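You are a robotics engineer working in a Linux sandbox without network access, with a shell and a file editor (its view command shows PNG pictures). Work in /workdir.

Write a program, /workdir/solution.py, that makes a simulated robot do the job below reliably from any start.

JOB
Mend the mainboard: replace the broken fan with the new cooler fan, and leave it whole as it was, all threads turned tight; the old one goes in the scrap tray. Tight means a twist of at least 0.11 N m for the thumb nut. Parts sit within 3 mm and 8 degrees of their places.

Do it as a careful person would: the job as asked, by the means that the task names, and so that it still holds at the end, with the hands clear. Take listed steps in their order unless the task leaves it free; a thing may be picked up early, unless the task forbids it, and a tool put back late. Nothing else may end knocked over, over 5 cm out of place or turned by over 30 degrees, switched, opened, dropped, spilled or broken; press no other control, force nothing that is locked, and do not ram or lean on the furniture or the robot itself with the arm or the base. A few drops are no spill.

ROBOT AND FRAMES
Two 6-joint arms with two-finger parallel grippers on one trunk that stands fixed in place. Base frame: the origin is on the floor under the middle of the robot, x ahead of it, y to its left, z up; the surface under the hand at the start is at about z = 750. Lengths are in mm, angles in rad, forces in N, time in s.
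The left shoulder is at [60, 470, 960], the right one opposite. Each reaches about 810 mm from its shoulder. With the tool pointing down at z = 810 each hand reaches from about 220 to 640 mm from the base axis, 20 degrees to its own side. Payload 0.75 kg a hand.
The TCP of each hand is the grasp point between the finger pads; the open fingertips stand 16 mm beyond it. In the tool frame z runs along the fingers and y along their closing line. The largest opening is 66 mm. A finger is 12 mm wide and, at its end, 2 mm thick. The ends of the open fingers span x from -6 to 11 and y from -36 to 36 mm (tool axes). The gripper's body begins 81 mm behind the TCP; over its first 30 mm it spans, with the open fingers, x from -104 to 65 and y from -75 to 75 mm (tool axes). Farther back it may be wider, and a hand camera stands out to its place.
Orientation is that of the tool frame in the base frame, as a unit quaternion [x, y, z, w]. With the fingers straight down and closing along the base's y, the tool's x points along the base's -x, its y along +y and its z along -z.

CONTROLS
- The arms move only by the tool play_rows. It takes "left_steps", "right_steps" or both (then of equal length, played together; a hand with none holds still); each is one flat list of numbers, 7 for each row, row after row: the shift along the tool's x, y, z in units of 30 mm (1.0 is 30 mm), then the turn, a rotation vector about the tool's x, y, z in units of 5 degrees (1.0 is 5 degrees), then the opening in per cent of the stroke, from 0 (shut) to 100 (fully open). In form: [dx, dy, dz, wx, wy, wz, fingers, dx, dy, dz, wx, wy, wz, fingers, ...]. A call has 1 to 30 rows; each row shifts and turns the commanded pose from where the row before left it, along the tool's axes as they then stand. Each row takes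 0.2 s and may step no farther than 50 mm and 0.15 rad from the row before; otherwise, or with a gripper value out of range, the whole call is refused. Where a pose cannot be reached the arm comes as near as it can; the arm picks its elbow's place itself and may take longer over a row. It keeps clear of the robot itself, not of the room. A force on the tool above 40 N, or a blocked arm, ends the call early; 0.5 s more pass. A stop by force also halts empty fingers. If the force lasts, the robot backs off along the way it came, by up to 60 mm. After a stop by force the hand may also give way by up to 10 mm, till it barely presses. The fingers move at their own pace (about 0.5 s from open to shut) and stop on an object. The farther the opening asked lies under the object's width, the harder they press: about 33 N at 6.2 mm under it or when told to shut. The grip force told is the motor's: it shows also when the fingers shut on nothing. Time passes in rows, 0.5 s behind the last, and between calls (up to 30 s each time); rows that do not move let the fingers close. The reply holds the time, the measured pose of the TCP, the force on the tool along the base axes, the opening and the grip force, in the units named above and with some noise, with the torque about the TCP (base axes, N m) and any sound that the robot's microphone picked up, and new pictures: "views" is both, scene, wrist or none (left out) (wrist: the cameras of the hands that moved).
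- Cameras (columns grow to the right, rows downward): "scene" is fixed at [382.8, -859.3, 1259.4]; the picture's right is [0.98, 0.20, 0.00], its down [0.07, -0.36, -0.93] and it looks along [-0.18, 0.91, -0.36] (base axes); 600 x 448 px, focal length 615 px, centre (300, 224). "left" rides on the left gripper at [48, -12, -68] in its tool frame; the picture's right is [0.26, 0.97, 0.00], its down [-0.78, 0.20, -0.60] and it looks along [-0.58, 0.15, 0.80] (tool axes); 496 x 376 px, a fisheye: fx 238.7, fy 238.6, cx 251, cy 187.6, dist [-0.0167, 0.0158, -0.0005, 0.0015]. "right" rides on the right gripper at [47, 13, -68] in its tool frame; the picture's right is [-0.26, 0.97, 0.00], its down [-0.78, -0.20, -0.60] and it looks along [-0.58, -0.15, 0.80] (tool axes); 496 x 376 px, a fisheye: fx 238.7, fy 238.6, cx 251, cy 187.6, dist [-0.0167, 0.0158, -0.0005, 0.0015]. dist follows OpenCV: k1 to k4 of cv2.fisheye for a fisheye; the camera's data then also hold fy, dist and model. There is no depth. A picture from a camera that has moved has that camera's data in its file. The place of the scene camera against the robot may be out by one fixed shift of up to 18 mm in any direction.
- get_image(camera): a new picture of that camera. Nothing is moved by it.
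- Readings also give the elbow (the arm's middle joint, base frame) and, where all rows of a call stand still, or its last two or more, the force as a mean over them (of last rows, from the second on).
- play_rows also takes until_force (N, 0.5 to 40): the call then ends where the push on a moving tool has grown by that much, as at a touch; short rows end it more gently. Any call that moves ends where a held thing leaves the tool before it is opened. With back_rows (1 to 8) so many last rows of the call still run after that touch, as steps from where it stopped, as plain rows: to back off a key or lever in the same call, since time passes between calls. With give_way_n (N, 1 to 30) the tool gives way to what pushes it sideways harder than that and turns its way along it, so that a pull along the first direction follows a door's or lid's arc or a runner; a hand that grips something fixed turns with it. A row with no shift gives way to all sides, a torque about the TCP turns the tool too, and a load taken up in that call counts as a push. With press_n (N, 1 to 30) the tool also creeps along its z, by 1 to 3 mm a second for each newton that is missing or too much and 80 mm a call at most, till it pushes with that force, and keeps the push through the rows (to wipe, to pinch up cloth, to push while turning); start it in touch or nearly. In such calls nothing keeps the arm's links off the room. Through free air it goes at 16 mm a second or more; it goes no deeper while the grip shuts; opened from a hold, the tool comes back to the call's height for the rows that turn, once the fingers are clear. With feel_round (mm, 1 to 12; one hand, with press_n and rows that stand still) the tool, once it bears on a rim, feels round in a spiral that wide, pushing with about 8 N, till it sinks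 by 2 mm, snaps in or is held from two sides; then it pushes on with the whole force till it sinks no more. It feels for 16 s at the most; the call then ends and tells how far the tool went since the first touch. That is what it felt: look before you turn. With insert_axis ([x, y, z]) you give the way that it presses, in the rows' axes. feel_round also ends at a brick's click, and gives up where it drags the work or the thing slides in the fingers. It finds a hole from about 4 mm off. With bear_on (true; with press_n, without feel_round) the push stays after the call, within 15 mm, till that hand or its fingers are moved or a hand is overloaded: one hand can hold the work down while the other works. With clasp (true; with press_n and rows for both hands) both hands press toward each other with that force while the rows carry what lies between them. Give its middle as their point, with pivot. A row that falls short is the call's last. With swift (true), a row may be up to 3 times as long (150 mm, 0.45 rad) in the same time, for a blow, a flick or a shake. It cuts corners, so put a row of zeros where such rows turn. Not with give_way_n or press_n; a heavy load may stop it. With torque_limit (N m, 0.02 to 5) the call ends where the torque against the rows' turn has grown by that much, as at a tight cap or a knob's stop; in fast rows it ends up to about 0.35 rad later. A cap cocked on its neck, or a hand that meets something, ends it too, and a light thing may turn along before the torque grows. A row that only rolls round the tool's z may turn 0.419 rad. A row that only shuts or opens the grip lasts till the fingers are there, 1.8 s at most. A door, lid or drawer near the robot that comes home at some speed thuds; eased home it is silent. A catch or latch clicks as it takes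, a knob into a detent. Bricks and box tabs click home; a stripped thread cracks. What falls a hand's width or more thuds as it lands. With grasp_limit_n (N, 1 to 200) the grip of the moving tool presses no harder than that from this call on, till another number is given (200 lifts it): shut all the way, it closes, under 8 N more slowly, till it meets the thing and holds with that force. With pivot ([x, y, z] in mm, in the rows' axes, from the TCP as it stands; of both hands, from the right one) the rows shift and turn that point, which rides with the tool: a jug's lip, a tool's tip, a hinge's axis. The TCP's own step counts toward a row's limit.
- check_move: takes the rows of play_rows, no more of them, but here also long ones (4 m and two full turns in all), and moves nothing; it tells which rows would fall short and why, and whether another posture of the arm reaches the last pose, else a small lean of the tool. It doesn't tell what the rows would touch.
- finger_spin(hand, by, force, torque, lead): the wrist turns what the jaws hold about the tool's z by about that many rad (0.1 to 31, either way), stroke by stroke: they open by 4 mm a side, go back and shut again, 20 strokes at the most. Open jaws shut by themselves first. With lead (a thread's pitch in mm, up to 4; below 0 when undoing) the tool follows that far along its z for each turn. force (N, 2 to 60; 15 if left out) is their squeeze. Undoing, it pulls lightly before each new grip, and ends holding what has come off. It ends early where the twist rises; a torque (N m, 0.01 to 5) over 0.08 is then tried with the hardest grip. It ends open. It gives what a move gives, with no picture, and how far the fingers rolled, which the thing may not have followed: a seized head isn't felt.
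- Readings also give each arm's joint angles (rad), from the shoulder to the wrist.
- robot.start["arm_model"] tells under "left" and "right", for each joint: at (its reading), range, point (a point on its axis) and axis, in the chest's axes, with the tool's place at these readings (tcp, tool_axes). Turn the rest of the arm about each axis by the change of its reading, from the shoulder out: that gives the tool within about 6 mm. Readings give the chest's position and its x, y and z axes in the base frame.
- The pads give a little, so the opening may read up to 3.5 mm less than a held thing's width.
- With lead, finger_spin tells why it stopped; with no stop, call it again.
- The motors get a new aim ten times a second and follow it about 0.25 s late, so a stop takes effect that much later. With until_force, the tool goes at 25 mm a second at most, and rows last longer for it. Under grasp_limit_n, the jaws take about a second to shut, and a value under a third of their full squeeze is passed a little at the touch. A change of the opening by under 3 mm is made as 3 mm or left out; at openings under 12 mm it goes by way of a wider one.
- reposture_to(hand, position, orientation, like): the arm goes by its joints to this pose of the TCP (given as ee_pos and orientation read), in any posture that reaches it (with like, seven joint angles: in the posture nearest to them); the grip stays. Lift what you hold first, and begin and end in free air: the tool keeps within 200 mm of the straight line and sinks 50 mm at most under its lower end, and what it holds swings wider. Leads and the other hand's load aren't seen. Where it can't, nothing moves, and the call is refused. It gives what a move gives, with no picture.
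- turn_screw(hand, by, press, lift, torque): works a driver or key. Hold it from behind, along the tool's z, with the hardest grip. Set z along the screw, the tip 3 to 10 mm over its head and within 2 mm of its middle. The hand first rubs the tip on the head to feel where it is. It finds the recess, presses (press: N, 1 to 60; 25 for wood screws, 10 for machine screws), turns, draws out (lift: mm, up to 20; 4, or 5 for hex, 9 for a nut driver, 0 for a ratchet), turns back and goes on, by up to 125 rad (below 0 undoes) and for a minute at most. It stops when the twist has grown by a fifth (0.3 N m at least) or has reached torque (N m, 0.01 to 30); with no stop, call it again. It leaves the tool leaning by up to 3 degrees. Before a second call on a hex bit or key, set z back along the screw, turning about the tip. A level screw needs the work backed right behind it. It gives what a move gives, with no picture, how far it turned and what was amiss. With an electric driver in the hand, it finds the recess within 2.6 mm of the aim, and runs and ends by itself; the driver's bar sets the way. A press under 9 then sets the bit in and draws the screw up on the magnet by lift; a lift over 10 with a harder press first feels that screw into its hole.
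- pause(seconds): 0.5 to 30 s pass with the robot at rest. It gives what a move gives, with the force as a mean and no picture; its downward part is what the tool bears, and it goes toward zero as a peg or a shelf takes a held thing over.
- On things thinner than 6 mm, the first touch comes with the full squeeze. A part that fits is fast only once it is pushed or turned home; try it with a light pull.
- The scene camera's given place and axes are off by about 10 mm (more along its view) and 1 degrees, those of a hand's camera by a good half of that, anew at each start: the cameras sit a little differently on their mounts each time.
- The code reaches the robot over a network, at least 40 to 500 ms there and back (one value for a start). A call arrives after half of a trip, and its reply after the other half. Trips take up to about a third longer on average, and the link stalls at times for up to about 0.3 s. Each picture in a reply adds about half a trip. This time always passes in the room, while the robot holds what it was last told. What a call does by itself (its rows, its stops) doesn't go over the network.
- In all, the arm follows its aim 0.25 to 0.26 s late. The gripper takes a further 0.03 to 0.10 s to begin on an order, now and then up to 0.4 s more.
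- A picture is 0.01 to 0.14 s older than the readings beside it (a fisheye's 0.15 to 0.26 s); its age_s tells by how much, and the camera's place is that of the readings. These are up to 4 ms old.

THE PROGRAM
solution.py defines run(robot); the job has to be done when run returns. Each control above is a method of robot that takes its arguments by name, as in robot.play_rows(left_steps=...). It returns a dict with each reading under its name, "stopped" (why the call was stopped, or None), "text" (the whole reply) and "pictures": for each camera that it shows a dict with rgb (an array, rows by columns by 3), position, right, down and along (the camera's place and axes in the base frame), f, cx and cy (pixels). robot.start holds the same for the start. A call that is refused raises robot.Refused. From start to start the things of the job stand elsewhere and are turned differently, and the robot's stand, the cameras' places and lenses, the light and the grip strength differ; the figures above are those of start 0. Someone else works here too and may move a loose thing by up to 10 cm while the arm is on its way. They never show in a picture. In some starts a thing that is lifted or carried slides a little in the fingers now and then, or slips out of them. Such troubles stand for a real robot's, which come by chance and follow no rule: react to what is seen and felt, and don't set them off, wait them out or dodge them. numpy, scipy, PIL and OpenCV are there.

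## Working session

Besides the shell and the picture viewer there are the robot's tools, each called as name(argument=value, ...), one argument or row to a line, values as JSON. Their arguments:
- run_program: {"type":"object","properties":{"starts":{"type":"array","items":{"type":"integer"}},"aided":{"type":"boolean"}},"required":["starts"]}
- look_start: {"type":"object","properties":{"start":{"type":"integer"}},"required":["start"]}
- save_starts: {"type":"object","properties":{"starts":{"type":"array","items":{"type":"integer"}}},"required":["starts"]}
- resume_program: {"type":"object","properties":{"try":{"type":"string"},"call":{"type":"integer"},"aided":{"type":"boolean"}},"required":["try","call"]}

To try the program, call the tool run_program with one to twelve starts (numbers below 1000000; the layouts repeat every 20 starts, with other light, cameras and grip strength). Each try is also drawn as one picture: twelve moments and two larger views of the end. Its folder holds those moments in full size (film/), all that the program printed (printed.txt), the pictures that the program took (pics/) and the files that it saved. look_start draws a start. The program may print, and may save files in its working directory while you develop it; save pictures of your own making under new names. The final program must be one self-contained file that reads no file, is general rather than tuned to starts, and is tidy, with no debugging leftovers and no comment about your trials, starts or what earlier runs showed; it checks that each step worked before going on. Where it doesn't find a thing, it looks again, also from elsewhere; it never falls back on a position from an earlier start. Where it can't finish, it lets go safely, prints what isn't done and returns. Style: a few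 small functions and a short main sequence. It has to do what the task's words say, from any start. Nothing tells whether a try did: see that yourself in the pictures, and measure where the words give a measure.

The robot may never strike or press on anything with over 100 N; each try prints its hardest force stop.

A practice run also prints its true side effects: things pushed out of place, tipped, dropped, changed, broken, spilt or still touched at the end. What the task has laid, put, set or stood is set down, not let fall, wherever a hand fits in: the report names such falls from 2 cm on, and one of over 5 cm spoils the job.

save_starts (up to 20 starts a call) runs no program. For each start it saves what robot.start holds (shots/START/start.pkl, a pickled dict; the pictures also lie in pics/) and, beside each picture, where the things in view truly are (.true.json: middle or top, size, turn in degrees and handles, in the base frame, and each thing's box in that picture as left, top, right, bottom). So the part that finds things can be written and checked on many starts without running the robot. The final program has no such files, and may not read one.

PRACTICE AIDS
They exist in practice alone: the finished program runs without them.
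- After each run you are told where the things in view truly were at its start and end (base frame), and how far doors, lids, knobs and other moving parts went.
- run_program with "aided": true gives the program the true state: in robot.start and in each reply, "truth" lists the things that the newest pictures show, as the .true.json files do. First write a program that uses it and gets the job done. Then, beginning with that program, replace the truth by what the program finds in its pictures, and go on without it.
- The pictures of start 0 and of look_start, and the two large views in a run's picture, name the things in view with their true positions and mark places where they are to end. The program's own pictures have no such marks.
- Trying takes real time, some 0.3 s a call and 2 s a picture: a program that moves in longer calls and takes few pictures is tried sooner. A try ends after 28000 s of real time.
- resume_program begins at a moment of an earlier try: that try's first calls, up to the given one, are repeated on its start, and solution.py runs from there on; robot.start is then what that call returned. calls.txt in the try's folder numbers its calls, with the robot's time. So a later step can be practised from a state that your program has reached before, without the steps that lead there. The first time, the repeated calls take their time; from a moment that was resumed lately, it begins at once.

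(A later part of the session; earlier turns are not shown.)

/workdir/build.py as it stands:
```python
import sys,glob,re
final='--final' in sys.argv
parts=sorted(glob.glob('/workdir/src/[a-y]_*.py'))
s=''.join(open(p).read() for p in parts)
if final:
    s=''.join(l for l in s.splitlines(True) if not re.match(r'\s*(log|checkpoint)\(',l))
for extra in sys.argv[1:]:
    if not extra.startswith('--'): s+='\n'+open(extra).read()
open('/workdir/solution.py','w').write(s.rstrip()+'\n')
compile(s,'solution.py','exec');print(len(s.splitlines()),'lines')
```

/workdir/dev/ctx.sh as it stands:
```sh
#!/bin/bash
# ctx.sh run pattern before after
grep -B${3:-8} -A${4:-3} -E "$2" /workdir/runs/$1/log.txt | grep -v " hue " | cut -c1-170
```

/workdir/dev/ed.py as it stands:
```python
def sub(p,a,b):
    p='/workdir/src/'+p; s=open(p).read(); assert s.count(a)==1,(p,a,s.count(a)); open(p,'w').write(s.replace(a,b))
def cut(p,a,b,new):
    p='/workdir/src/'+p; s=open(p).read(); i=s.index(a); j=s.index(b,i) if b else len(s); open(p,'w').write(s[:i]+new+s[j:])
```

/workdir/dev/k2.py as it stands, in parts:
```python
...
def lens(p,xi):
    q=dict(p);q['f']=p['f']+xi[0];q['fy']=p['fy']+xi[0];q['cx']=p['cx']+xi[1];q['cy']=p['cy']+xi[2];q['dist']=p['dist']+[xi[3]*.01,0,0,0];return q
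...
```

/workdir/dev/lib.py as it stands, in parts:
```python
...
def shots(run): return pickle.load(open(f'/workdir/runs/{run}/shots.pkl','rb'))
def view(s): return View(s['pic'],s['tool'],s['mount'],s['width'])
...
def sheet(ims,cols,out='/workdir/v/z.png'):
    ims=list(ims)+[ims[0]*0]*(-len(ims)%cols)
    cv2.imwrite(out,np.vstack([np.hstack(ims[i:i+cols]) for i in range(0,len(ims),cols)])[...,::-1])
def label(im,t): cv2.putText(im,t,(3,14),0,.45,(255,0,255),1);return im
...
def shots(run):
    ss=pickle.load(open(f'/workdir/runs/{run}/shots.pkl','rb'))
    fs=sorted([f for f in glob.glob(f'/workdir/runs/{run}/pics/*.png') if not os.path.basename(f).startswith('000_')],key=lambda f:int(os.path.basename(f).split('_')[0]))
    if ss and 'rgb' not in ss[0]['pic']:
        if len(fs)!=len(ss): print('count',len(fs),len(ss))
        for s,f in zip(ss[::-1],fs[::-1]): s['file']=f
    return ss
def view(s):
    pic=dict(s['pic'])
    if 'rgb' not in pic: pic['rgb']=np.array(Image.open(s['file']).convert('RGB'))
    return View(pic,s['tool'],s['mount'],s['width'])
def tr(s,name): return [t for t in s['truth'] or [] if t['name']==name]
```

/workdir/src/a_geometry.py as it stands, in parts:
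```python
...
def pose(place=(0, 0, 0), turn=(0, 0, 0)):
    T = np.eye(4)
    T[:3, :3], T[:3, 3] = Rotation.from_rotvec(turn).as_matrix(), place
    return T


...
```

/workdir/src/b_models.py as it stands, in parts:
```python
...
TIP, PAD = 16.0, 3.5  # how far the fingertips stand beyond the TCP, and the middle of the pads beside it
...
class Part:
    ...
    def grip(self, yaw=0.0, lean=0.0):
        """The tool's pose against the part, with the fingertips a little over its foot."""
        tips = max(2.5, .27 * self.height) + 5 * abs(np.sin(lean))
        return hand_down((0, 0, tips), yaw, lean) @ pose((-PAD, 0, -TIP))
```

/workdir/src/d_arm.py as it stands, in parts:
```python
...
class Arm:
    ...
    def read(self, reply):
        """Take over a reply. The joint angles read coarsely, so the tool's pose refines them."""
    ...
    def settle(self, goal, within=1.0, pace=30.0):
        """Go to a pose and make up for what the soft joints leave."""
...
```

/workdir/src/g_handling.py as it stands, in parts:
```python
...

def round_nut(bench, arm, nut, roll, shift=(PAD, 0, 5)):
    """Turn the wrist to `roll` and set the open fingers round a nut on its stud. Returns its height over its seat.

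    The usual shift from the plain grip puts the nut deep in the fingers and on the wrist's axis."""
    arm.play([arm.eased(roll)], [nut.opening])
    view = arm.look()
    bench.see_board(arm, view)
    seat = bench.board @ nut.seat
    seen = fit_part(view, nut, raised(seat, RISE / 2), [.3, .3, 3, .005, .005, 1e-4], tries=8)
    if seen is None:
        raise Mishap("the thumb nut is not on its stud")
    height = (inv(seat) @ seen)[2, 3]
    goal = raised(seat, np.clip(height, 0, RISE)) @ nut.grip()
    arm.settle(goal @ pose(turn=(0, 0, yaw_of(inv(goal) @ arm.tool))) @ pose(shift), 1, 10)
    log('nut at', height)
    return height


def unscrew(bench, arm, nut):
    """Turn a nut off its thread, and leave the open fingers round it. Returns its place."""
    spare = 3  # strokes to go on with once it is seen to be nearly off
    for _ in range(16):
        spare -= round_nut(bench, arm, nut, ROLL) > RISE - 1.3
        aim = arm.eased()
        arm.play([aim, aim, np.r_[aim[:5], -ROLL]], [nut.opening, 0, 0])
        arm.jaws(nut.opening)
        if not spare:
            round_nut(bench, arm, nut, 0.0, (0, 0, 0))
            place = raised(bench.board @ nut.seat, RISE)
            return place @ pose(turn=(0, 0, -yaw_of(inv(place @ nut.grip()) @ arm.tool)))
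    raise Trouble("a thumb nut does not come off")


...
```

run_program(
  starts=[7,8,15,17,18,19],
  aided=true,
)

```text
start 7: the program ran to its end; ended at 458 s after 200 calls; force stops 0; side effects: none; picture: runs/021_start7/film.png
truly, at the start (base frame, mm): mainboard middle [325.0, -176.0, 805.0], turned -83.0 degrees; cooler fan middle [367.0, 8.0, 757.0], turned -79.0 degrees; air duct middle [325.0, -176.0, 820.0], turned -83.0 degrees; dust filter middle [325.0, -176.0, 831.0], turned -83.0 degrees; fan grille middle [325.0, -176.0, 840.0], turned -83.0 degrees; brass spacer middle [303.0, -158.0, 849.0], turned -83.0 degrees; brass spacer middle [348.0, -193.0, 849.0], turned -83.0 degrees; thumb nut middle [303.0, -158.0, 860.0], turned -83.0 degrees; thumb nut middle [348.0, -193.0, 860.0], turned -83.0 degrees; broken fan middle [325.0, -176.0, 805.0], turned -83.0 degrees; scrap top [340.0, 135.0, 754.0], turned -92.0 degrees; scrap tray middle [340.0, 135.0, 765.0], turned -92.0 degrees; hard drive middle [542.0, -445.0, 760.0], turned -89.0 degrees; patch lead middle [552.0, 9.0, 753.0]; hard drive middle [543.0, -316.0, 760.0], turned -91.0 degrees; case screw middle [522.0, 173.0, 768.0], turned 10.0 degrees
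truly, at the end (base frame, mm): mainboard middle [370.0, -180.0, 805.0], turned -74.0 degrees; cooler fan middle [367.0, 8.0, 757.0], turned -79.0 degrees; air duct middle [370.0, -180.0, 820.0], turned -74.0 degrees; dust filter middle [370.0, -180.0, 831.0], turned -74.0 degrees; fan grille middle [370.0, -180.0, 840.0], turned -74.0 degrees; brass spacer middle [346.0, -166.0, 849.0], turned -74.0 degrees; brass spacer middle [395.0, -194.0, 849.0], turned -74.0 degrees; thumb nut middle [346.0, -166.0, 860.0], turned -74.0 degrees; thumb nut middle [421.0, -162.0, 777.0], turned 9.0 degrees; broken fan middle [370.0, -180.0, 805.0], turned -74.0 degrees; scrap top [340.0, 135.0, 754.0], turned -92.0 degrees; cross screwdriver middle [485.0, -605.0, 765.0], turned -86.0 degrees; hard drive middle [542.0, -445.0, 760.0], turned -89.0 degrees; scrap tray middle [340.0, 135.0, 765.0], turned -92.0 degrees; usb stick middle [550.0, -620.0, 754.0], turned -80.0 degrees; dock clone button middle [609.0, -535.0, 777.0], slid to -0.0 (shut 0.0, open 2.0)
truly, parts that move: dock clone button slides from 0 (shut) to 2 (open) mm: -0 at the start, -0 to -0 on the way, -0 at the end; label print button slides from 0 (shut) to 2 (open) mm: -0 at the start, -0 to -0 on the way, -0 at the end; dock test button slides from 0 (shut) to 2 (open) mm: -0 at the start, -0 to -0 on the way, -0 at the end
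Trying again: stopped in row 14 (right hand): the held thing left the tool; the commanded pose is now the measured one.
Trying again: stopped in row 16 (right hand): the held thing left the tool; the commanded pose is now the measured one.
Trying again: the thumb nut is not on its stud.
Trying again: the thumb nut is not on its stud.
Trying again: the thumb nut is not on its stud.
Trying again: the thumb nut is not on its stud.
Trying again: the thumb nut is not on its stud.
Trying again: the thumb nut is not on its stud.
Trying again: the thumb nut is not on its stud.
Trying again: the thumb nut is not on its stud.
Stopped: too many mishaps with the thumb nut. Not done: lay_aside thumb nut, lay_aside thumb nut, lay_aside spacer, lay_aside spacer, lay_aside grille, lay_aside dust filter, lay_aside air duct, scrap broken fan, put_on cooler fan, put_on air duct, put_on dust filter, put_on grille, put_on spacer, put_on spacer, put_on thumb nut, put_on thumb nut

start 8: the program ran to its end; ended at 1307 s after 627 calls; force stops 0; side effects: none; picture: runs/021_start8/film.png
truly, at the start (base frame, mm): mainboard middle [322.0, -256.0, 805.0], turned -107.0 degrees; cooler fan middle [370.0, 5.0, 757.0], turned -82.0 degrees; air duct middle [322.0, -256.0, 820.0], turned -107.0 degrees; dust filter middle [322.0, -256.0, 831.0], turned -107.0 degrees; fan grille middle [322.0, -256.0, 840.0], turned -107.0 degrees; brass spacer middle [308.0, -231.0, 849.0], turned -107.0 degrees; brass spacer middle [335.0, -281.0, 849.0], turned -107.0 degrees; thumb nut middle [308.0, -231.0, 860.0], turned -107.0 degrees; thumb nut middle [335.0, -281.0, 860.0], turned -107.0 degrees; broken fan middle [322.0, -256.0, 805.0], turned -107.0 degrees; scrap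 top [352.0, 93.0, 754.0], turned -167.0 degrees; scrap tray middle [352.0, 93.0, 765.0], turned -167.0 degrees; patch lead middle [552.0, 9.0, 753.0]; steel parts dish middle [540.0, 185.0, 771.0], turned -90.0 degrees; hard drive middle [542.0, -445.0, 760.0], turned -89.0 degrees; left patch plug middle [618.0, 10.0, 757.0], turned -90.0 degrees
truly, at the end (base frame, mm): mainboard middle [333.0, -254.0, 805.0], turned -107.0 degrees; cooler fan middle [332.0, -254.0, 805.0], turned -107.0 degrees; air duct middle [332.0, -254.0, 820.0], turned -107.0 degrees; dust filter middle [332.0, -254.0, 831.0], turned -107.0 degrees; fan grille middle [316.0, -306.0, 779.0], turned -107.0 degrees; brass spacer middle [247.0, -374.0, 755.0], turned -107.0 degrees; brass spacer middle [316.0, -384.0, 755.0], turned -105.0 degrees; thumb nut middle [319.0, -425.0, 756.0], turned 50.0 degrees; thumb nut middle [270.0, -408.0, 756.0], turned 6.0 degrees; broken fan middle [348.0, 105.0, 761.0], turned -106.0 degrees; scrap top [349.0, 110.0, 754.0], turned -166.0 degrees; cross screwdriver middle [485.0, -605.0, 765.0], turned -86.0 degrees; hard drive middle [542.0, -445.0, 760.0], turned -89.0 degrees; scrap tray middle [349.0, 110.0, 765.0], turned -166.0 degrees; usb stick middle [550.0, -620.0, 754.0], turned -80.0 degrees; hard drive middle [543.0, -316.0, 760.0], turned -91.0 degrees
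truly, parts that move: dock clone button slides from 0 (shut) to 2 (open) mm: -0 at the start, -0 to -0 on the way, -0 at the end; dock test button slides from 0 (shut) to 2 (open) mm: -0 at the start, -0 to -0 on the way, -0 at the end; dock erase button slides from 0 (shut) to 2 (open) mm: -0 at the start, -0 to -0 on the way, -0 at the end
Trying again: stopped in row 9 (right hand): the held thing left the tool; the commanded pose is now the measured one.
Trying again: the broken fan is not where it was.
Trying again: the cooler fan is not where it was.
Stopped: there is no way to move the grille to a free place. Not done: put_on grille, put_on spacer, put_on spacer, put_on thumb nut, put_on thumb nut

start 15: the program ran to its end; ended at 587 s after 241 calls; force stops 0; side effects: none; picture: runs/021_start15/film.png
truly, at the start (base frame, mm): mainboard middle [297.0, -286.0, 805.0], turned -87.0 degrees; cooler fan middle [372.0, -90.0, 757.0], turned -89.0 degrees; air duct middle [297.0, -286.0, 820.0], turned -87.0 degrees; dust filter middle [297.0, -286.0, 831.0], turned -87.0 degrees; fan grille middle [297.0, -286.0, 840.0], turned -87.0 degrees; brass spacer middle [276.0, -267.0, 849.0], turned -87.0 degrees; brass spacer middle [319.0, -305.0, 849.0], turned -87.0 degrees; thumb nut middle [276.0, -267.0, 860.0], turned -87.0 degrees; thumb nut middle [319.0, -305.0, 860.0], turned -87.0 degrees; broken fan middle [297.0, -286.0, 805.0], turned -87.0 degrees; scrap top [314.0, 104.0, 754.0], turned -2.0 degrees; scrap tray middle [314.0, 104.0, 765.0], turned -2.0 degrees; patch lead middle [502.0, 9.0, 753.0]; hard drive middle [493.0, -316.0, 760.0], turned -91.0 degrees; hard drive middle [492.0, -185.0, 760.0], turned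 -88.0 degrees; case screw middle [472.0, 173.0, 768.0], turned 10.0 degrees
truly, at the end (base frame, mm): mainboard middle [324.0, -307.0, 805.0], turned -82.0 degrees; cooler fan middle [372.0, -90.0, 757.0], turned -89.0 degrees; air duct middle [324.0, -307.0, 820.0], turned -82.0 degrees; dust filter middle [324.0, -307.0, 831.0], turned -82.0 degrees; fan grille middle [324.0, -307.0, 840.0], turned -82.0 degrees; brass spacer middle [302.0, -290.0, 849.0], turned -82.0 degrees; brass spacer middle [347.0, -324.0, 849.0], turned -82.0 degrees; thumb nut middle [302.0, -290.0, 860.0], turned -82.0 degrees; thumb nut middle [323.0, -321.0, 853.0], turned 81.0 degrees; broken fan middle [324.0, -307.0, 805.0], turned -82.0 degrees; scrap top [314.0, 104.0, 754.0], turned -2.0 degrees; cross screwdriver middle [435.0, -605.0, 765.0], turned -86.0 degrees; hard drive middle [502.0, -447.0, 760.0], turned -93.0 degrees; usb stick middle [500.0, -620.0, 754.0], turned -80.0 degrees; scrap tray middle [314.0, 104.0, 765.0], turned -2.0 degrees; dock clone button middle [559.0, -535.0, 777.0], slid to -0.0 (shut 0.0, open 2.0)
truly, parts that move: dock clone button slides from 0 (shut) to 2 (open) mm: -0 at the start, -0 to -0 on the way, -0 at the end; dock test button slides from 0 (shut) to 2 (open) mm: -0 at the start, -0 to -0 on the way, -0 at the end; dock erase button slides from 0 (shut) to 2 (open) mm: -0 at the start, -0 to -0 on the way, -0 at the end; label print button slides from 0 (shut) to 2 (open) mm: -0 at the start, -0 to -0 on the way, -0 at the end
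Trying again: stopped in row 8 (right hand): the held thing left the tool; the commanded pose is now the measured one.
Trying again: stopped in row 15 (right hand): the held thing left the tool; the commanded pose is now the measured one.
Trying again: the thumb nut is not on its stud.
Trying again: the thumb nut is not on its stud.
Trying again: the thumb nut is not on its stud.
Trying again: the thumb nut is not on its stud.
Trying again: the thumb nut is not on its stud.
Trying again: the thumb nut is not on its stud.
Trying again: the thumb nut is not on its stud.
Trying again: the thumb nut is not on its stud.
Stopped: too many mishaps with the thumb nut. Not done: lay_aside thumb nut, lay_aside thumb nut, lay_aside spacer, lay_aside spacer, lay_aside grille, lay_aside dust filter, lay_aside air duct, scrap broken fan, put_on cooler fan, put_on air duct, put_on dust filter, put_on grille, put_on spacer, put_on spacer, put_on thumb nut, put_on thumb nut

start 17: the program ran to its end; ended at 734 s after 341 calls; force stops 0; side effects: none; picture: runs/021_start17/film.png
truly, at the start (base frame, mm): mainboard middle [346.0, -263.0, 805.0], turned -84.0 degrees; cooler fan middle [390.0, -45.0, 757.0], turned -86.0 degrees; air duct middle [346.0, -263.0, 820.0], turned -84.0 degrees; dust filter middle [346.0, -263.0, 831.0], turned -84.0 degrees; fan grille middle [346.0, -263.0, 840.0], turned -84.0 degrees; brass spacer middle [324.0, -246.0, 849.0], turned -84.0 degrees; brass spacer middle [368.0, -281.0, 849.0], turned -84.0 degrees; thumb nut middle [324.0, -246.0, 860.0], turned -84.0 degrees; thumb nut middle [368.0, -281.0, 860.0], turned -84.0 degrees; broken fan middle [346.0, -263.0, 805.0], turned -84.0 degrees; scrap top [340.0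, 135.0, 754.0], turned -92.0 degrees; scrap tray middle [340.0, 135.0, 765.0], turned -92.0 degrees; patch lead middle [552.0, 9.0, 753.0]; hard drive middle [542.0, -185.0, 760.0], turned -89.0 degrees; case screw middle [522.0, 173.0, 768.0], turned 10.0 degrees; steel parts dish middle [540.0, 185.0, 771.0], turned -90.0 degrees
truly, at the end (base frame, mm): mainboard middle [385.0, -256.0, 805.0], turned -84.0 degrees; cooler fan middle [390.0, -45.0, 757.0], turned -86.0 degrees; air duct middle [385.0, -256.0, 820.0], turned -84.0 degrees; dust filter middle [385.0, -256.0, 831.0], turned -84.0 degrees; fan grille middle [385.0, -256.0, 840.0], turned -84.0 degrees; brass spacer middle [363.0, -238.0, 849.0], turned -83.0 degrees; brass spacer middle [407.0, -273.0, 849.0], turned -84.0 degrees; thumb nut middle [321.0, -301.0, 774.0], turned 145.0 degrees; thumb nut middle [392.0, -443.0, 756.0], turned -41.0 degrees; broken fan middle [385.0, -256.0, 805.0], turned -84.0 degrees; scrap top [340.0, 135.0, 754.0], turned -92.0 degrees; scrap tray middle [340.0, 135.0, 765.0], turned -92.0 degrees; cross screwdriver middle [485.0, -605.0, 765.0], turned -86.0 degrees; hard drive middle [542.0, -445.0, 760.0], turned -89.0 degrees; usb stick middle [550.0, -620.0, 754.0], turned -80.0 degrees; dock clone button middle [609.0, -535.0, 777.0], slid to -0.0 (shut 0.0, open 2.0)
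truly, parts that move: dock clone button slides from 0 (shut) to 2 (open) mm: -0 at the start, -0 to -0 on the way, -0 at the end; dock test button slides from 0 (shut) to 2 (open) mm: -0 at the start, -0 to -0 on the way, -0 at the end; label print button slides from 0 (shut) to 2 (open) mm: -0 at the start, -0 to -0 on the way, -0 at the end
Trying again: stopped in row 8 (right hand): the held thing left the tool; the commanded pose is now the measured one.
Trying again: stopped in row 16 (right hand): the held thing left the tool; the commanded pose is now the measured one.
Trying again: stopped in row 8 (right hand): the held thing left the tool; the commanded pose is now the measured one.
Trying again: stopped in row 1 (right hand): the held thing left the tool; the commanded pose is now the measured one.
Trying again: stopped in row 10 (right hand): the held thing left the tool; the commanded pose is now the measured one.
Trying again: stopped in row 7 (right hand): the held thing left the tool; the commanded pose is now the measured one.
Trying again: stopped in row 7 (right hand): the held thing left the tool; the commanded pose is now the measured one.
Trying again: stopped in row 9 (right hand): the held thing left the tool; the commanded pose is now the measured one.
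Trying again: the thumb nut is not on its stud.
Trying again: the thumb nut is not on its stud.
Trying again: the thumb nut is not on its stud.
Trying again: the thumb nut is not on its stud.
Trying again: the thumb nut is not on its stud.
Stopped: too many mishaps with the thumb nut. Not done: lay_aside thumb nut, lay_aside spacer, lay_aside spacer, lay_aside grille, lay_aside dust filter, lay_aside air duct, scrap broken fan, put_on cooler fan, put_on air duct, put_on dust filter, put_on grille, put_on spacer, put_on spacer, put_on thumb nut, put_on thumb nut

start 18: the program ran to its end; ended at 495 s after 222 calls; force stops 0; side effects: none; picture: runs/021_start18/film.png
truly, at the start (base frame, mm): mainboard middle [338.0, -153.0, 805.0], turned -79.0 degrees; cooler fan middle [370.0, 55.0, 757.0], turned -82.0 degrees; air duct middle [338.0, -153.0, 820.0], turned -79.0 degrees; dust filter middle [338.0, -153.0, 831.0], turned -79.0 degrees; fan grille middle [338.0, -153.0, 840.0], turned -79.0 degrees; brass spacer middle [315.0, -137.0, 849.0], turned -79.0 degrees; brass spacer middle [361.0, -169.0, 849.0], turned -79.0 degrees; thumb nut middle [315.0, -137.0, 860.0], turned -79.0 degrees; thumb nut middle [361.0, -169.0, 860.0], turned -79.0 degrees; broken fan middle [338.0, -153.0, 805.0], turned -79.0 degrees; scrap top [340.0, 185.0, 754.0], turned -92.0 degrees; hard drive middle [542.0, -395.0, 760.0], turned -89.0 degrees; scrap tray middle [340.0, 185.0, 765.0], turned -92.0 degrees; cross screwdriver middle [485.0, -555.0, 765.0], turned -86.0 degrees; hard drive middle [543.0, -266.0, 760.0], turned -91.0 degrees; dock clone button middle [609.0, -485.0, 777.0], slid to -0.0 (shut 0.0, open 2.0)
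truly, at the end (base frame, mm): mainboard middle [384.0, -152.0, 805.0], turned -76.0 degrees; cooler fan middle [370.0, 55.0, 757.0], turned -82.0 degrees; air duct middle [384.0, -152.0, 820.0], turned -76.0 degrees; dust filter middle [384.0, -152.0, 831.0], turned -76.0 degrees; fan grille middle [384.0, -152.0, 840.0], turned -76.0 degrees; brass spacer middle [360.0, -138.0, 849.0], turned -76.0 degrees; brass spacer middle [408.0, -167.0, 849.0], turned -76.0 degrees; thumb nut middle [360.0, -138.0, 860.0], turned -75.0 degrees; thumb nut middle [392.0, -196.0, 777.0], turned -76.0 degrees; broken fan middle [384.0, -152.0, 805.0], turned -76.0 degrees; scrap top [340.0, 185.0, 754.0], turned -92.0 degrees; cross screwdriver middle [485.0, -555.0, 765.0], turned -86.0 degrees; scrap tray middle [340.0, 185.0, 765.0], turned -92.0 degrees; hard drive middle [542.0, -395.0, 760.0], turned -89.0 degrees; usb stick middle [550.0, -570.0, 754.0], turned -80.0 degrees; dock clone button middle [609.0, -485.0, 777.0], slid to -0.0 (shut 0.0, open 2.0)
truly, parts that move: dock clone button slides from 0 (shut) to 2 (open) mm: -0 at the start, -0 to -0 on the way, -0 at the end; dock test button slides from 0 (shut) to 2 (open) mm: -0 at the start, -0 to -0 on the way, -0 at the end
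Trying again: stopped in row 9 (right hand): the held thing left the tool; the commanded pose is now the measured one.
Trying again: stopped in row 8 (right hand): the held thing left the tool; the commanded pose is now the measured one.
Trying again: stopped in row 9 (right hand): the held thing left the tool; the commanded pose is now the measured one.
Trying again: stopped in row 8 (right hand): the held thing left the tool; the commanded pose is now the measured one.
Trying again: stopped in row 8 (right hand): the held thing left the tool; the commanded pose is now the measured one.
Trying again: the thumb nut is not on its stud.
Trying again: the thumb nut is not on its stud.
Trying again: the thumb nut is not on its stud.
Trying again: the thumb nut is not on its stud.
Trying again: the thumb nut is not on its stud.
Stopped: too many mishaps with the thumb nut. Not done: lay_aside thumb nut, lay_aside thumb nut, lay_aside spacer, lay_aside spacer, lay_aside grille, lay_aside dust filter, lay_aside air duct, scrap broken fan, put_on cooler fan, put_on air duct, put_on dust filter, put_on grille, put_on spacer, put_on spacer, put_on thumb nut, put_on thumb nut

start 19: the program ran to its end; ended at 491 s after 202 calls; force stops 1, the hardest at 40 N; side effects: none; picture: runs/021_start19/film.png
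truly, at the start (base frame, mm): mainboard middle [388.0, -135.0, 805.0], turned -86.0 degrees; cooler fan middle [432.0, 14.0, 757.0], turned -85.0 degrees; air duct middle [388.0, -135.0, 820.0], turned -86.0 degrees; dust filter middle [388.0, -135.0, 831.0], turned -86.0 degrees; fan grille middle [388.0, -135.0, 840.0], turned -86.0 degrees; brass spacer middle [366.0, -117.0, 849.0], turned -86.0 degrees; brass spacer middle [409.0, -153.0, 849.0], turned -86.0 degrees; thumb nut middle [366.0, -117.0, 860.0], turned -86.0 degrees; thumb nut middle [409.0, -153.0, 860.0], turned -86.0 degrees; broken fan middle [388.0, -135.0, 805.0], turned -86.0 degrees; scrap top [390.0, 135.0, 754.0], turned -92.0 degrees; scrap tray middle [390.0, 135.0, 765.0], turned -92.0 degrees; patch lead middle [602.0, 9.0, 753.0]
truly, at the end (base frame, mm): mainboard middle [427.0, -143.0, 805.0], turned -84.0 degrees; cooler fan middle [432.0, 14.0, 757.0], turned -85.0 degrees; air duct middle [427.0, -143.0, 820.0], turned -84.0 degrees; dust filter middle [427.0, -143.0, 831.0], turned -84.0 degrees; fan grille middle [427.0, -143.0, 840.0], turned -84.0 degrees; brass spacer middle [405.0, -125.0, 849.0], turned -84.0 degrees; brass spacer middle [449.0, -160.0, 849.0], turned -84.0 degrees; thumb nut middle [405.0, -125.0, 860.0], turned -84.0 degrees; thumb nut middle [425.0, -159.0, 853.0], turned -84.0 degrees; broken fan middle [427.0, -143.0, 805.0], turned -84.0 degrees; scrap top [390.0, 135.0, 754.0], turned -92.0 degrees; cross screwdriver middle [535.0, -605.0, 765.0], turned -86.0 degrees; scrap tray middle [390.0, 135.0, 765.0], turned -92.0 degrees; hard drive middle [592.0, -445.0, 760.0], turned -89.0 degrees; usb stick middle [600.0, -620.0, 754.0], turned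 -80.0 degrees; hard drive middle [593.0, -316.0, 760.0], turned -91.0 degrees
truly, parts that move: label print button slides from 0 (shut) to 2 (open) mm: -0 at the start, -0 to -0 on the way, -0 at the end; dock clone button slides from 0 (shut) to 2 (open) mm: -0 at the start, -0 to -0 on the way, -0 at the end
Trying again: stopped in row 10 (right hand): the force on the tool passed its limit at 40 N (the readings are from after the stop); the commanded pose is now the measured one.
Trying again: the thumb nut is not on its stud.
Trying again: the thumb nut is not on its stud.
Trying again: the thumb nut is not on its stud.
Trying again: the thumb nut is not on its stud.
Trying again: the thumb nut is not on its stud.
Trying again: the thumb nut is not on its stud.
Trying again: the thumb nut is not on its stud.
Trying again: the thumb nut is not on its stud.
Trying again: the thumb nut is not on its stud.
Stopped: too many mishaps with the thumb nut. Not done: lay_aside thumb nut, lay_aside thumb nut, lay_aside spacer, lay_aside spacer, lay_aside grille, lay_aside dust filter, lay_aside air duct, scrap broken fan, put_on cooler fan, put_on air duct, put_on dust filter, put_on grille, put_on spacer, put_on spacer, put_on thumb nut, put_on thumb nut
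```

```bash
cd /workdir && for s in 7 8 15 17 18 19; do grep calibration runs/021_start$s/log.txt | awk 'NR==8||NR==9' | cut -c1-130; grep calibration runs/020_start$s/log.txt 2>/dev/null| awk 'NR==9' | cut -c1-130; echo; done; bash dev/ctx.sh 021_start18 MISHAP 14 2 | head -70
```

```text
  55   calibration [-0.   -0.13 -0.13  1.54  1.3   5.8 ] [ 0.88 -1.11  5.81] 0.49 0.85 0.48
  60   calibration [ 0.   -0.13 -0.14  1.56  1.29  5.81] [ 0.92 -1.11  5.83] 0.51 0.94 0.48
  60   calibration [ 0.   -0.32  0.28  1.59  1.    5.86] [ 1.22 -0.84  7.03] 0.51 0.85

  65   calibration [ 0.    0.18  0.17 -7.96 -0.41  0.72] [ 3.4   2.02 -0.31] 1.1 1.81 0.57
  71   calibration [ 0.    0.18  0.17 -7.99 -0.41  0.73] [ 3.35  2.02 -0.27] 1.09 1.78 0.58
  72   calibration [ 0.    0.39  0.11 -7.99 -0.55  1.06] [3.49 2.03 3.85] 0.85 1.79

  59   calibration [ 0.   -0.04 -0.12  0.56 -1.69  0.22] [-7.92 -3.53 10.26] 0.49 1.11 0.41
  65   calibration [-0.   -0.05 -0.12  0.56 -1.69  0.22] [-7.91 -3.52 10.26] 0.41 1.06 0.41
  65   calibration [-0.   -0.06 -0.31  0.68 -1.54  0.33] [-8.3  -2.91  8.88] 0.72 1.27

  59   calibration [-0.    0.24 -0.58 -2.4  -2.57  0.8 ] [-3.35 -1.01 -2.96] 0.47 1.15 0.42
  65   calibration [-0.    0.23 -0.56 -2.39 -2.59  0.8 ] [-3.33 -0.99 -2.95] 0.49 1.1 0.43
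  65   calibration [-0.    0.16 -0.45 -2.37 -2.64  1.34] [-3.32 -0.72 -3.27] 0.64 1.38

  56   calibration [-0.    0.01  0.14 -2.13  1.   -2.91] [ 5.03 -4.88  0.76] 0.32 0.57 0.36
  61   calibration [ 0.   -0.    0.16 -2.13  0.99 -2.9 ] [ 5.04 -4.88  0.79] 0.35 0.58 0.35

  57   calibration [ 0.    0.03  0.2  -1.2  -0.64 -1.75] [ 2.77 -0.03 -4.74] 0.71 1.16 0.76
  62   calibration [-0.    0.01  0.22 -1.2  -0.66 -1.73] [ 2.76 -0.   -4.72] 0.73 1.15 0.77

 127 seen cooler fan [365.56  54.07 745.14   0.     0.     8.44]
 127 ===== lay_aside thumb nut call 40
 135 look look_at<free_places 43
 135 shift thumb nut right [ 354.58 -318.35  750.02    0.      0.      9.7 ] [  3.5    0.    19.24   0.   180.     0.  ]
 140 look over_seat<take_from_stack 45
 140   board 0.89 0 [ 0.27  0.23 -0.14  0.09  0.01 -0.02]
 143 look round_nut<unscrew 47
 143   board 0.88 0 [ 0.04 -0.26  0.07 -0.17 -0.06  0.01]
 143   fit thumb nut 0.91 0.91 0 [ 0.33  0.24 -1.56 -0.03  0.08 -0.  ]
 147   settled 2 [ 0.89  0.25 -0.04]
 147 nut at 0.74
 150 WORDS stopped in row 9 (right hand): the held thing left the tool; the commanded pose is now the measured one
 150 MISHAP stopped in row 9 (right hand): the held thing left the tool; the commanded pose is now the measured one call 51
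 159 look find_board<recover 56
 159   board 0.96 0 [ 0.09  0.02 -0.04  0.08 -0.1   0.14]
--
 202 nut at 1.54
 212 look round_nut<unscrew 83
 212   board 0.92 0 [ 2.33 -2.86 -0.19  0.04  0.03 -0.91]
 212   fit thumb nut 0.88 0.88 0 [ 0.12  0.23 -0.15 -0.04 -0.01 -0.  ]
 218   settled 5 [-0.21  0.4  -0.71]
 218 nut at 2.15
 228 look round_nut<unscrew 93
 228   board 0.92 0 [ 4.1  -1.97  0.23 -0.07 -0.02  1.  ]
 228   fit thumb nut 0.83 0.83 0 [ 0.09  0.13  0.45  0.01 -0.03 -0.  ]
 230   settled 0 [ 0.76  0.09 -0.01]
 230 nut at 2.75
 232 WORDS stopped in row 8 (right hand): the held thing left the tool; the commanded pose is now the measured one
 232 MISHAP stopped in row 8 (right hand): the held thing left the tool; the commanded pose is now the measured one call 95
 241 look find_board<recover 100
 241   board 0.96 0 [ 1.25 -0.4   0.31 -0.02 -0.26 -0.32]
--
 251   board 0.87 0 [ 0.1  -0.19  0.08 -0.05 -0.15  0.08]
 254 look round_nut<unscrew 106
 254   board 0.89 0 [-0.72  0.71 -0.1   0.06  0.04 -0.04]
 254   fit thumb nut 0.86 0.86 0 [ 0.42  0.22  0.56 -0.04  0.09 -0.  ]
 260   settled 4 [-0.76 -0.04 -0.33]
 260 nut at 2.86
 270 look round_nut<unscrew 115
 270   board 0.92 0 [ 0.87 -0.23  0.07 -0.14  0.15  0.18]
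 270   fit thumb nut 0.88 0.88 0 [ 0.13  0.15  1.01 -0.   -0.04 -0.  ]
 271   settled 0 [0.01 0.24 0.65]
 271 nut at 3.31
 274 WORDS stopped in row 9 (right hand): the held thing left the tool; the commanded pose is now the measured one
 274 MISHAP stopped in row 9 (right hand): the held thing left the tool; the commanded pose is now the measured one call 117
 283 look find_board<recover 122
 283   board 0.96 0 [ 1.15 -0.37  0.47  0.04 -0.23 -0.46]
--
 297 nut at 3.44
 307 look round_nut<unscrew 133
 307   board 0.92 0 [ 1.64  0.29  0.12 -0.09  0.13 -0.03]
 307   fit thumb nut 0.83 0.83 0 [ 0.25  0.16  1.6   0.01 -0.   -0.  ]
 308   settled 0 [ 0.47 -0.09  0.24]
 308 nut at 3.9
 318 look round_nut<unscrew 138
 318   board 0.92 0 [ 2.64 -0.51  0.07  0.01  0.01 -0.11]
 318   fit thumb nut 0.83 0.83 0 [ 0.16  0.15  2.2   0.06 -0.01 -0.  ]
 324   settled 4 [ 0.67 -0.02 -0.52]
 324 nut at 4.5
 326 WORDS stopped in row 8 (right hand): the held thing left the tool; the commanded pose is now the measured one
 326 MISHAP stopped in row 8 (right hand): the held thing left the tool; the commanded pose is now the measured one call 144
 335 look find_board<recover 149
 335   board 0.96 0 [ 0.78 -0.39  0.21 -0.03 -0.23 -0.55]
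 335 ===== lay_aside thumb nut call 149
 340 look look_at<free_places 151
 340 shift thumb nut right [ 406.85 -317.07  749.99    0.      0.     13.68] [  3.5    0.    19.24   0.   180.     0.  ]
 344 look over_seat<take_from_stack 153
 344   board 0.87 0 [ 0.03  0.32  0.07  0.07  0.   -0.01]
 347 look round_nut<unscrew 155
 347   board 0.9 0 [-0.09  0.02 -0.32 -0.03 -0.1   0.03]
```

```bash
cd /workdir && python3 - <<'E'
import sys; sys.path.insert(0,'dev')
from ed import *
sub('g_handling.py','roll, shift=(PAD, 0, 5)):','roll, shift=(0, 0, 5)):')
sub('g_handling.py','The usual shift from the plain grip puts the nut deep in the fingers and on the wrist\'s axis.','With the usual shift of the hand, the nut is deep in the fingers and on the wrist\'s axis.')
sub('g_handling.py','''@ nut.grip()
    arm.settle(goal @ pose(turn''','''@ nut.grip() @ pose((PAD, 0, 0))
    arm.settle(goal @ pose(turn''')
sub('g_handling.py','round_nut(bench, arm, nut, 0.0, (0, 0, 0))','round_nut(bench, arm, nut, 0.0, (-PAD, 0, 0))')
E
python3 build.py dev/dbg.py; grep -nE "=====|MISHAP|seen|shift|TROUBLE|down" runs/021_start8/log.txt | cut -c1-150 | tail -60
```

```text
1154 lines
263: 585 seen spacer [ 319.3  -400.67  747.06    0.      0.    -18.28]
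264: 585 ===== lay_aside spacer call 254
266: 592 shift spacer right [ 250.57 -387.15  749.77    0.      0.    -18.45] [  3.5   0.   18.7   0.  180.    0. ]
271: 616 look take_from_stack<shift 269
275: 625 look set_down<shift 273
287: 640 down spacer [ 0.29  0.38 -1.73  0.    0.    0.65] [-8.9, -4.5, 19.8]
288: 645 look set_down<shift 286
292: 645 seen spacer [ 251.6  -387.3   748.22    0.      0.    -17.79]
293: 645 ===== lay_aside grille call 286
295: 653 shift grille right [ 258.64 -482.39  750.25    0.      0.    -18.43] [  3.5   0.   18.5   0.  180.    0. ]
300: 672 look take_from_stack<shift 297
305: 677 MISHAP stopped in row 9 (right hand): the held thing left the tool; the commanded pose is now the measured one call 299
309: 685 ===== lay_aside grille call 303
319: 697 seen grille [ 327.61 -326.26  751.03    0.      0.    -15.23]
320: 697 ===== lay_aside dust filter call 307
322: 702 shift dust filter right [ 260.04 -482.68  749.92    0.      0.    -18.66] [  3.5   0.   18.5   0.  180.    0. ]
327: 723 look take_from_stack<shift 318
331: 733 look set_down<shift 322
344: 750 down dust filter [ 0.69  0.58 -2.45  0.    0.    0.03] [0.8, -0.1, 14.4]
345: 755 look set_down<shift 336
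349: 755 seen dust filter [ 260.66 -482.75  747.54    0.      0.    -19.19]
350: 755 ===== lay_aside air duct call 336
352: 762 shift air duct right [ 338.16 -507.86  749.91    0.      0.    -18.43] [  3.5    0.    19.78   0.   180.     0.  ]
357: 783 look take_from_stack<shift 348
361: 793 look set_down<shift 352
375: 810 down air duct [ 1.35  2.31 -3.52  0.    0.    0.77] [0.0, 0.8, 19.1]
376: 815 look set_down<shift 367
380: 815 seen air duct [ 339.89 -505.95  746.83    0.      0.    -17.6 ]
381: 815 ===== scrap broken fan call 367
385: 833 shift broken fan right [284.   -16.   750.02   0.     0.   -18.43] [  3.5    0.    20.05   0.   180.     0.  ]
390: 862 look take_from_stack<shift 386
394: 871 look set_down<shift 390
404: 889 down broken fan [ 0.45  2.3   1.51  0.    0.   -0.04] [-0.4, 0.1, 8.6]
405: 894 look set_down<shift 405
409: 894 seen broken fan [285.61 -14.45 751.53   0.     0.   -18.43]
414: 916 seen broken fan [263.19   1.62 749.56   0.     0.   -16.22]
415: 916 MISHAP the broken fan is not where it was call 411
418: 937 ===== scrap broken fan call 417
423: 949 seen broken fan [262.79   1.24 750.32   0.     0.   -16.31]
428: 953 seen broken fan [263.13   0.16 750.64   0.     0.   -16.21]
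436: 983 look set_down<scrap 440
447: 996 down broken fan [-1.13 -0.46  0.12  0.    0.   -0.18] [-1.9, 1.1, 7.6]
448:1001 look set_down<scrap 452
452:1001 seen broken fan [346.33  96.84 753.55   0.     0.   -16.29]
453:1001 ===== put_on cooler fan call 452
455:1014 shift cooler fan right [284.   -16.   749.69   0.     0.   -18.56] [   0.      3.5    20.05 -127.28  127.28    0.  ]
456:1019 look take_from_bench<shift 458
460:1019 seen cooler fan [393.08 -11.7  749.14   0.     0.     6.13]
461:1019 MISHAP the cooler fan is not where it was call 458
464:1032 ===== put_on cooler fan call 462
471:1037 seen cooler fan [392.72 -13.78 749.12   0.     0.     6.15]
476:1041 seen cooler fan [391.59 -12.92 750.54   0.     0.     6.19]
544:1154 ===== put_on air duct call 540
549:1160 seen air duct [ 339.92 -506.92  746.1     0.      0.    -17.75]
554:1164 seen air duct [ 340.03 -505.82  746.67    0.      0.    -17.65]
593:1237 ===== put_on dust filter call 590
598:1244 seen dust filter [ 260.44 -484.15  747.48    0.      0.    -19.02]
603:1248 seen dust filter [ 260.75 -482.59  747.51    0.      0.    -19.28]
636:1300 ===== put_on grille call 626
637:1300 TROUBLE there is no way to move the grille to a free place
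```

View /workdir/runs/021_start8/film.png

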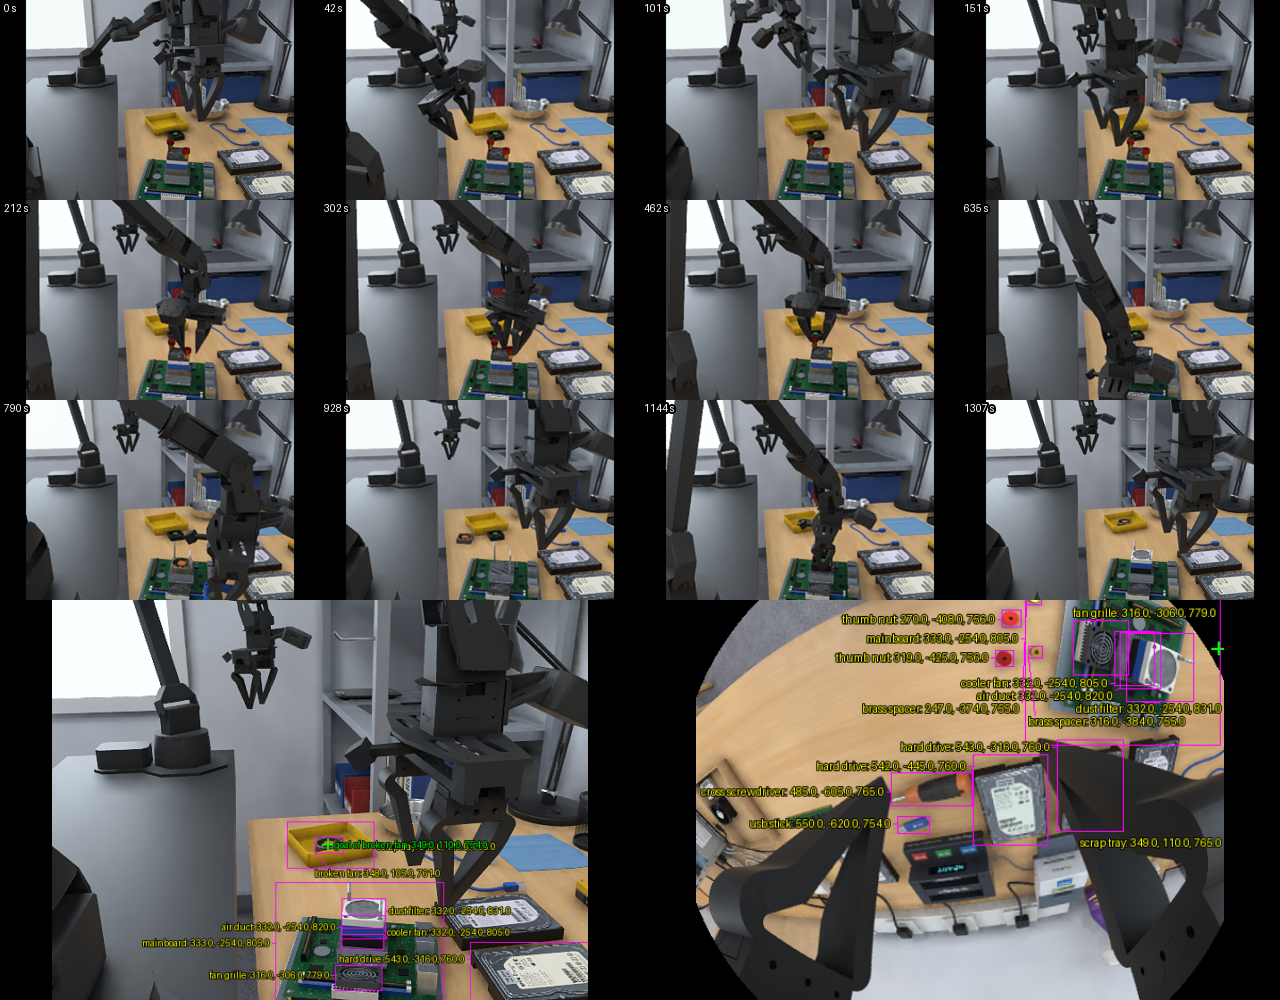

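```bash
cd /workdir && sed -n 293,320p runs/021_start8/log.txt | cut -c1-160; sed -n 296,304p runs/021_start8/calls.txt | cut -c1-200; python3 - <<'E'
exec(open('/workdir/dev/lib.py').read())
al=shots('021_start8')
ims=[]
for s in al:
    if 295<=s['call']<=312:
        print(s['call'],s['tag'],s['tool'][:3,3],[(t['centre'],t.get('tilt'),t.get('yaw')) for t in tr(s,'fan grille')])
        ims.append(label(view(s).lens['rgb'].copy(),str(s['call'])))
sheet(ims[:4],2)
for s in al:
    t=tr(s,'scrap tray');b=tr(s,'broken fan')
    if t and 380<s['call']<470: print(s['call'],s['tag'],t[0]['centre'],b and b[0]['centre'])
E
```

```text
 645 ===== lay_aside grille call 286
 653 look look_at<free_places 289
 653 shift grille right [ 258.64 -482.39  750.25    0.      0.    -18.43] [  3.5   0.   18.5   0.  180.    0. ]
 660 look over_seat<take_from_stack 291
 660   board 0.94 0 [ 0.98 -1.8  -0.43 -0.28 -0.09 -0.04]
 665   settled 2 [-0.41 -0.06 -0.16]
 667 shut grille 48.7 33.7 call 295
 672 look take_from_stack<shift 297
 672   fit grille 0.82 0.82 0 [-0.56 -0.28 -0.77  0.09 -0.1  -0.02]
 672     hue grille 203.06 0.17
 672   board 0.96 0 [-0.73  0.76  0.1   0.16 -0.01 -0.01]
 677 WORDS heard: thud | stopped in row 9 (right hand): the held thing left the tool; the commanded pose is now the measured one
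 677 MISHAP stopped in row 9 (right hand): the held thing left the tool; the commanded pose is now the measured one call 299
 678 dropped grille [ 311.57 -359.58  905.11   28.65  176.78    0.39]
 685 look find_board<recover 303
 685   board 0.9 0 [ 1.28 -0.47 -0.09  0.4  -0.15  0.78]
 685 ===== lay_aside grille call 303
 692 look look_at<views_round 305
 692   peaks [0.32 0.3  0.3 ]
 692   fit grille 0.46 0.5 0 None
 692   fit grille 0.37 0.5 0 None
 692   fit grille 0.49 0.5 0 None
 697 look look_at<views_round 307
 697   peaks [0.31 0.31 0.3 ]
 697   fit grille 0.52 0.52 0 [-0.04  0.32  1.11 -0.05 -0.02 -1.5 ]
 697     hue grille 206.73 0.14
 697 seen grille [ 327.61 -326.26  751.03    0.      0.    -15.23]
 697 ===== lay_aside dust filter call 307
296 670.8 s play_rows
297 672.2 s play_rows
298 674.0 s play_rows
299 677.1 s play_rows
300 678.7 s play_rows
301 680.4 s play_rows
302 684.2 s play_rows
303 685.5 s play_rows
304 691.2 s play_rows
297 take_from_stack<shift [ 348.22 -271.26  891.6 ] [([335.0, -252.0, 878.0], 1, -107.0)]
303 find_board<recover [ 340.51 -198.12 1007.48] [([316.0, -306.0, 779.0], 16, -107.0)]
305 look_at<views_round [ 306.85 -376.93  913.98] [([316.0, -306.0, 779.0], 16, -107.0)]
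307 look_at<views_round [ 382.93 -268.    913.98] [([316.0, -306.0, 779.0], 16, -107.0)]
309 look_at<free_places [ 257.54 -438.93  991.2 ] [([316.0, -306.0, 779.0], 16, -107.0)]
311 over_seat<take_from_stack [ 349.25 -269.66  902.63] [([316.0, -306.0, 779.0], 16, -107.0)]
386 take_from_stack<shift [352.0, 93.0, 765.0] [336.0, -256.0, 880.0]
390 set_down<shift [352.0, 93.0, 765.0] [263.0, -5.0, 789.0]
405 set_down<shift [352.0, 93.0, 765.0] [265.0, -1.0, 757.0]
411 take_from_bench<scrap [352.0, 93.0, 765.0] [265.0, -1.0, 757.0]
417 find_board<recover [352.0, 93.0, 765.0] [265.0, -1.0, 757.0]
420 take_from_bench<scrap [352.0, 93.0, 765.0] [265.0, -1.0, 757.0]
422 take_from_bench<scrap [352.0, 93.0, 765.0] [265.0, -1.0, 757.0]
435 take_from_bench<scrap [352.0, 93.0, 765.0] [264.0, 1.0, 788.0]
438 scrap<persist [352.0, 93.0, 765.0] [355.0, 89.0, 899.0]
440 set_down<scrap [352.0, 93.0, 765.0] [350.0, 90.0, 801.0]
452 set_down<scrap [352.0, 93.0, 765.0] [350.0, 93.0, 761.0]
456 look_at<free_places [352.0, 93.0, 765.0] [350.0, 93.0, 761.0]
458 take_from_bench<shift [352.0, 93.0, 765.0] [350.0, 93.0, 761.0]
462 find_board<recover [352.0, 93.0, 765.0] [350.0, 93.0, 761.0]
464 take_from_bench<put_on [352.0, 93.0, 765.0] [350.0, 93.0, 761.0]
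466 take_from_bench<put_on [352.0, 93.0, 765.0] [350.0, 93.0, 761.0]
```

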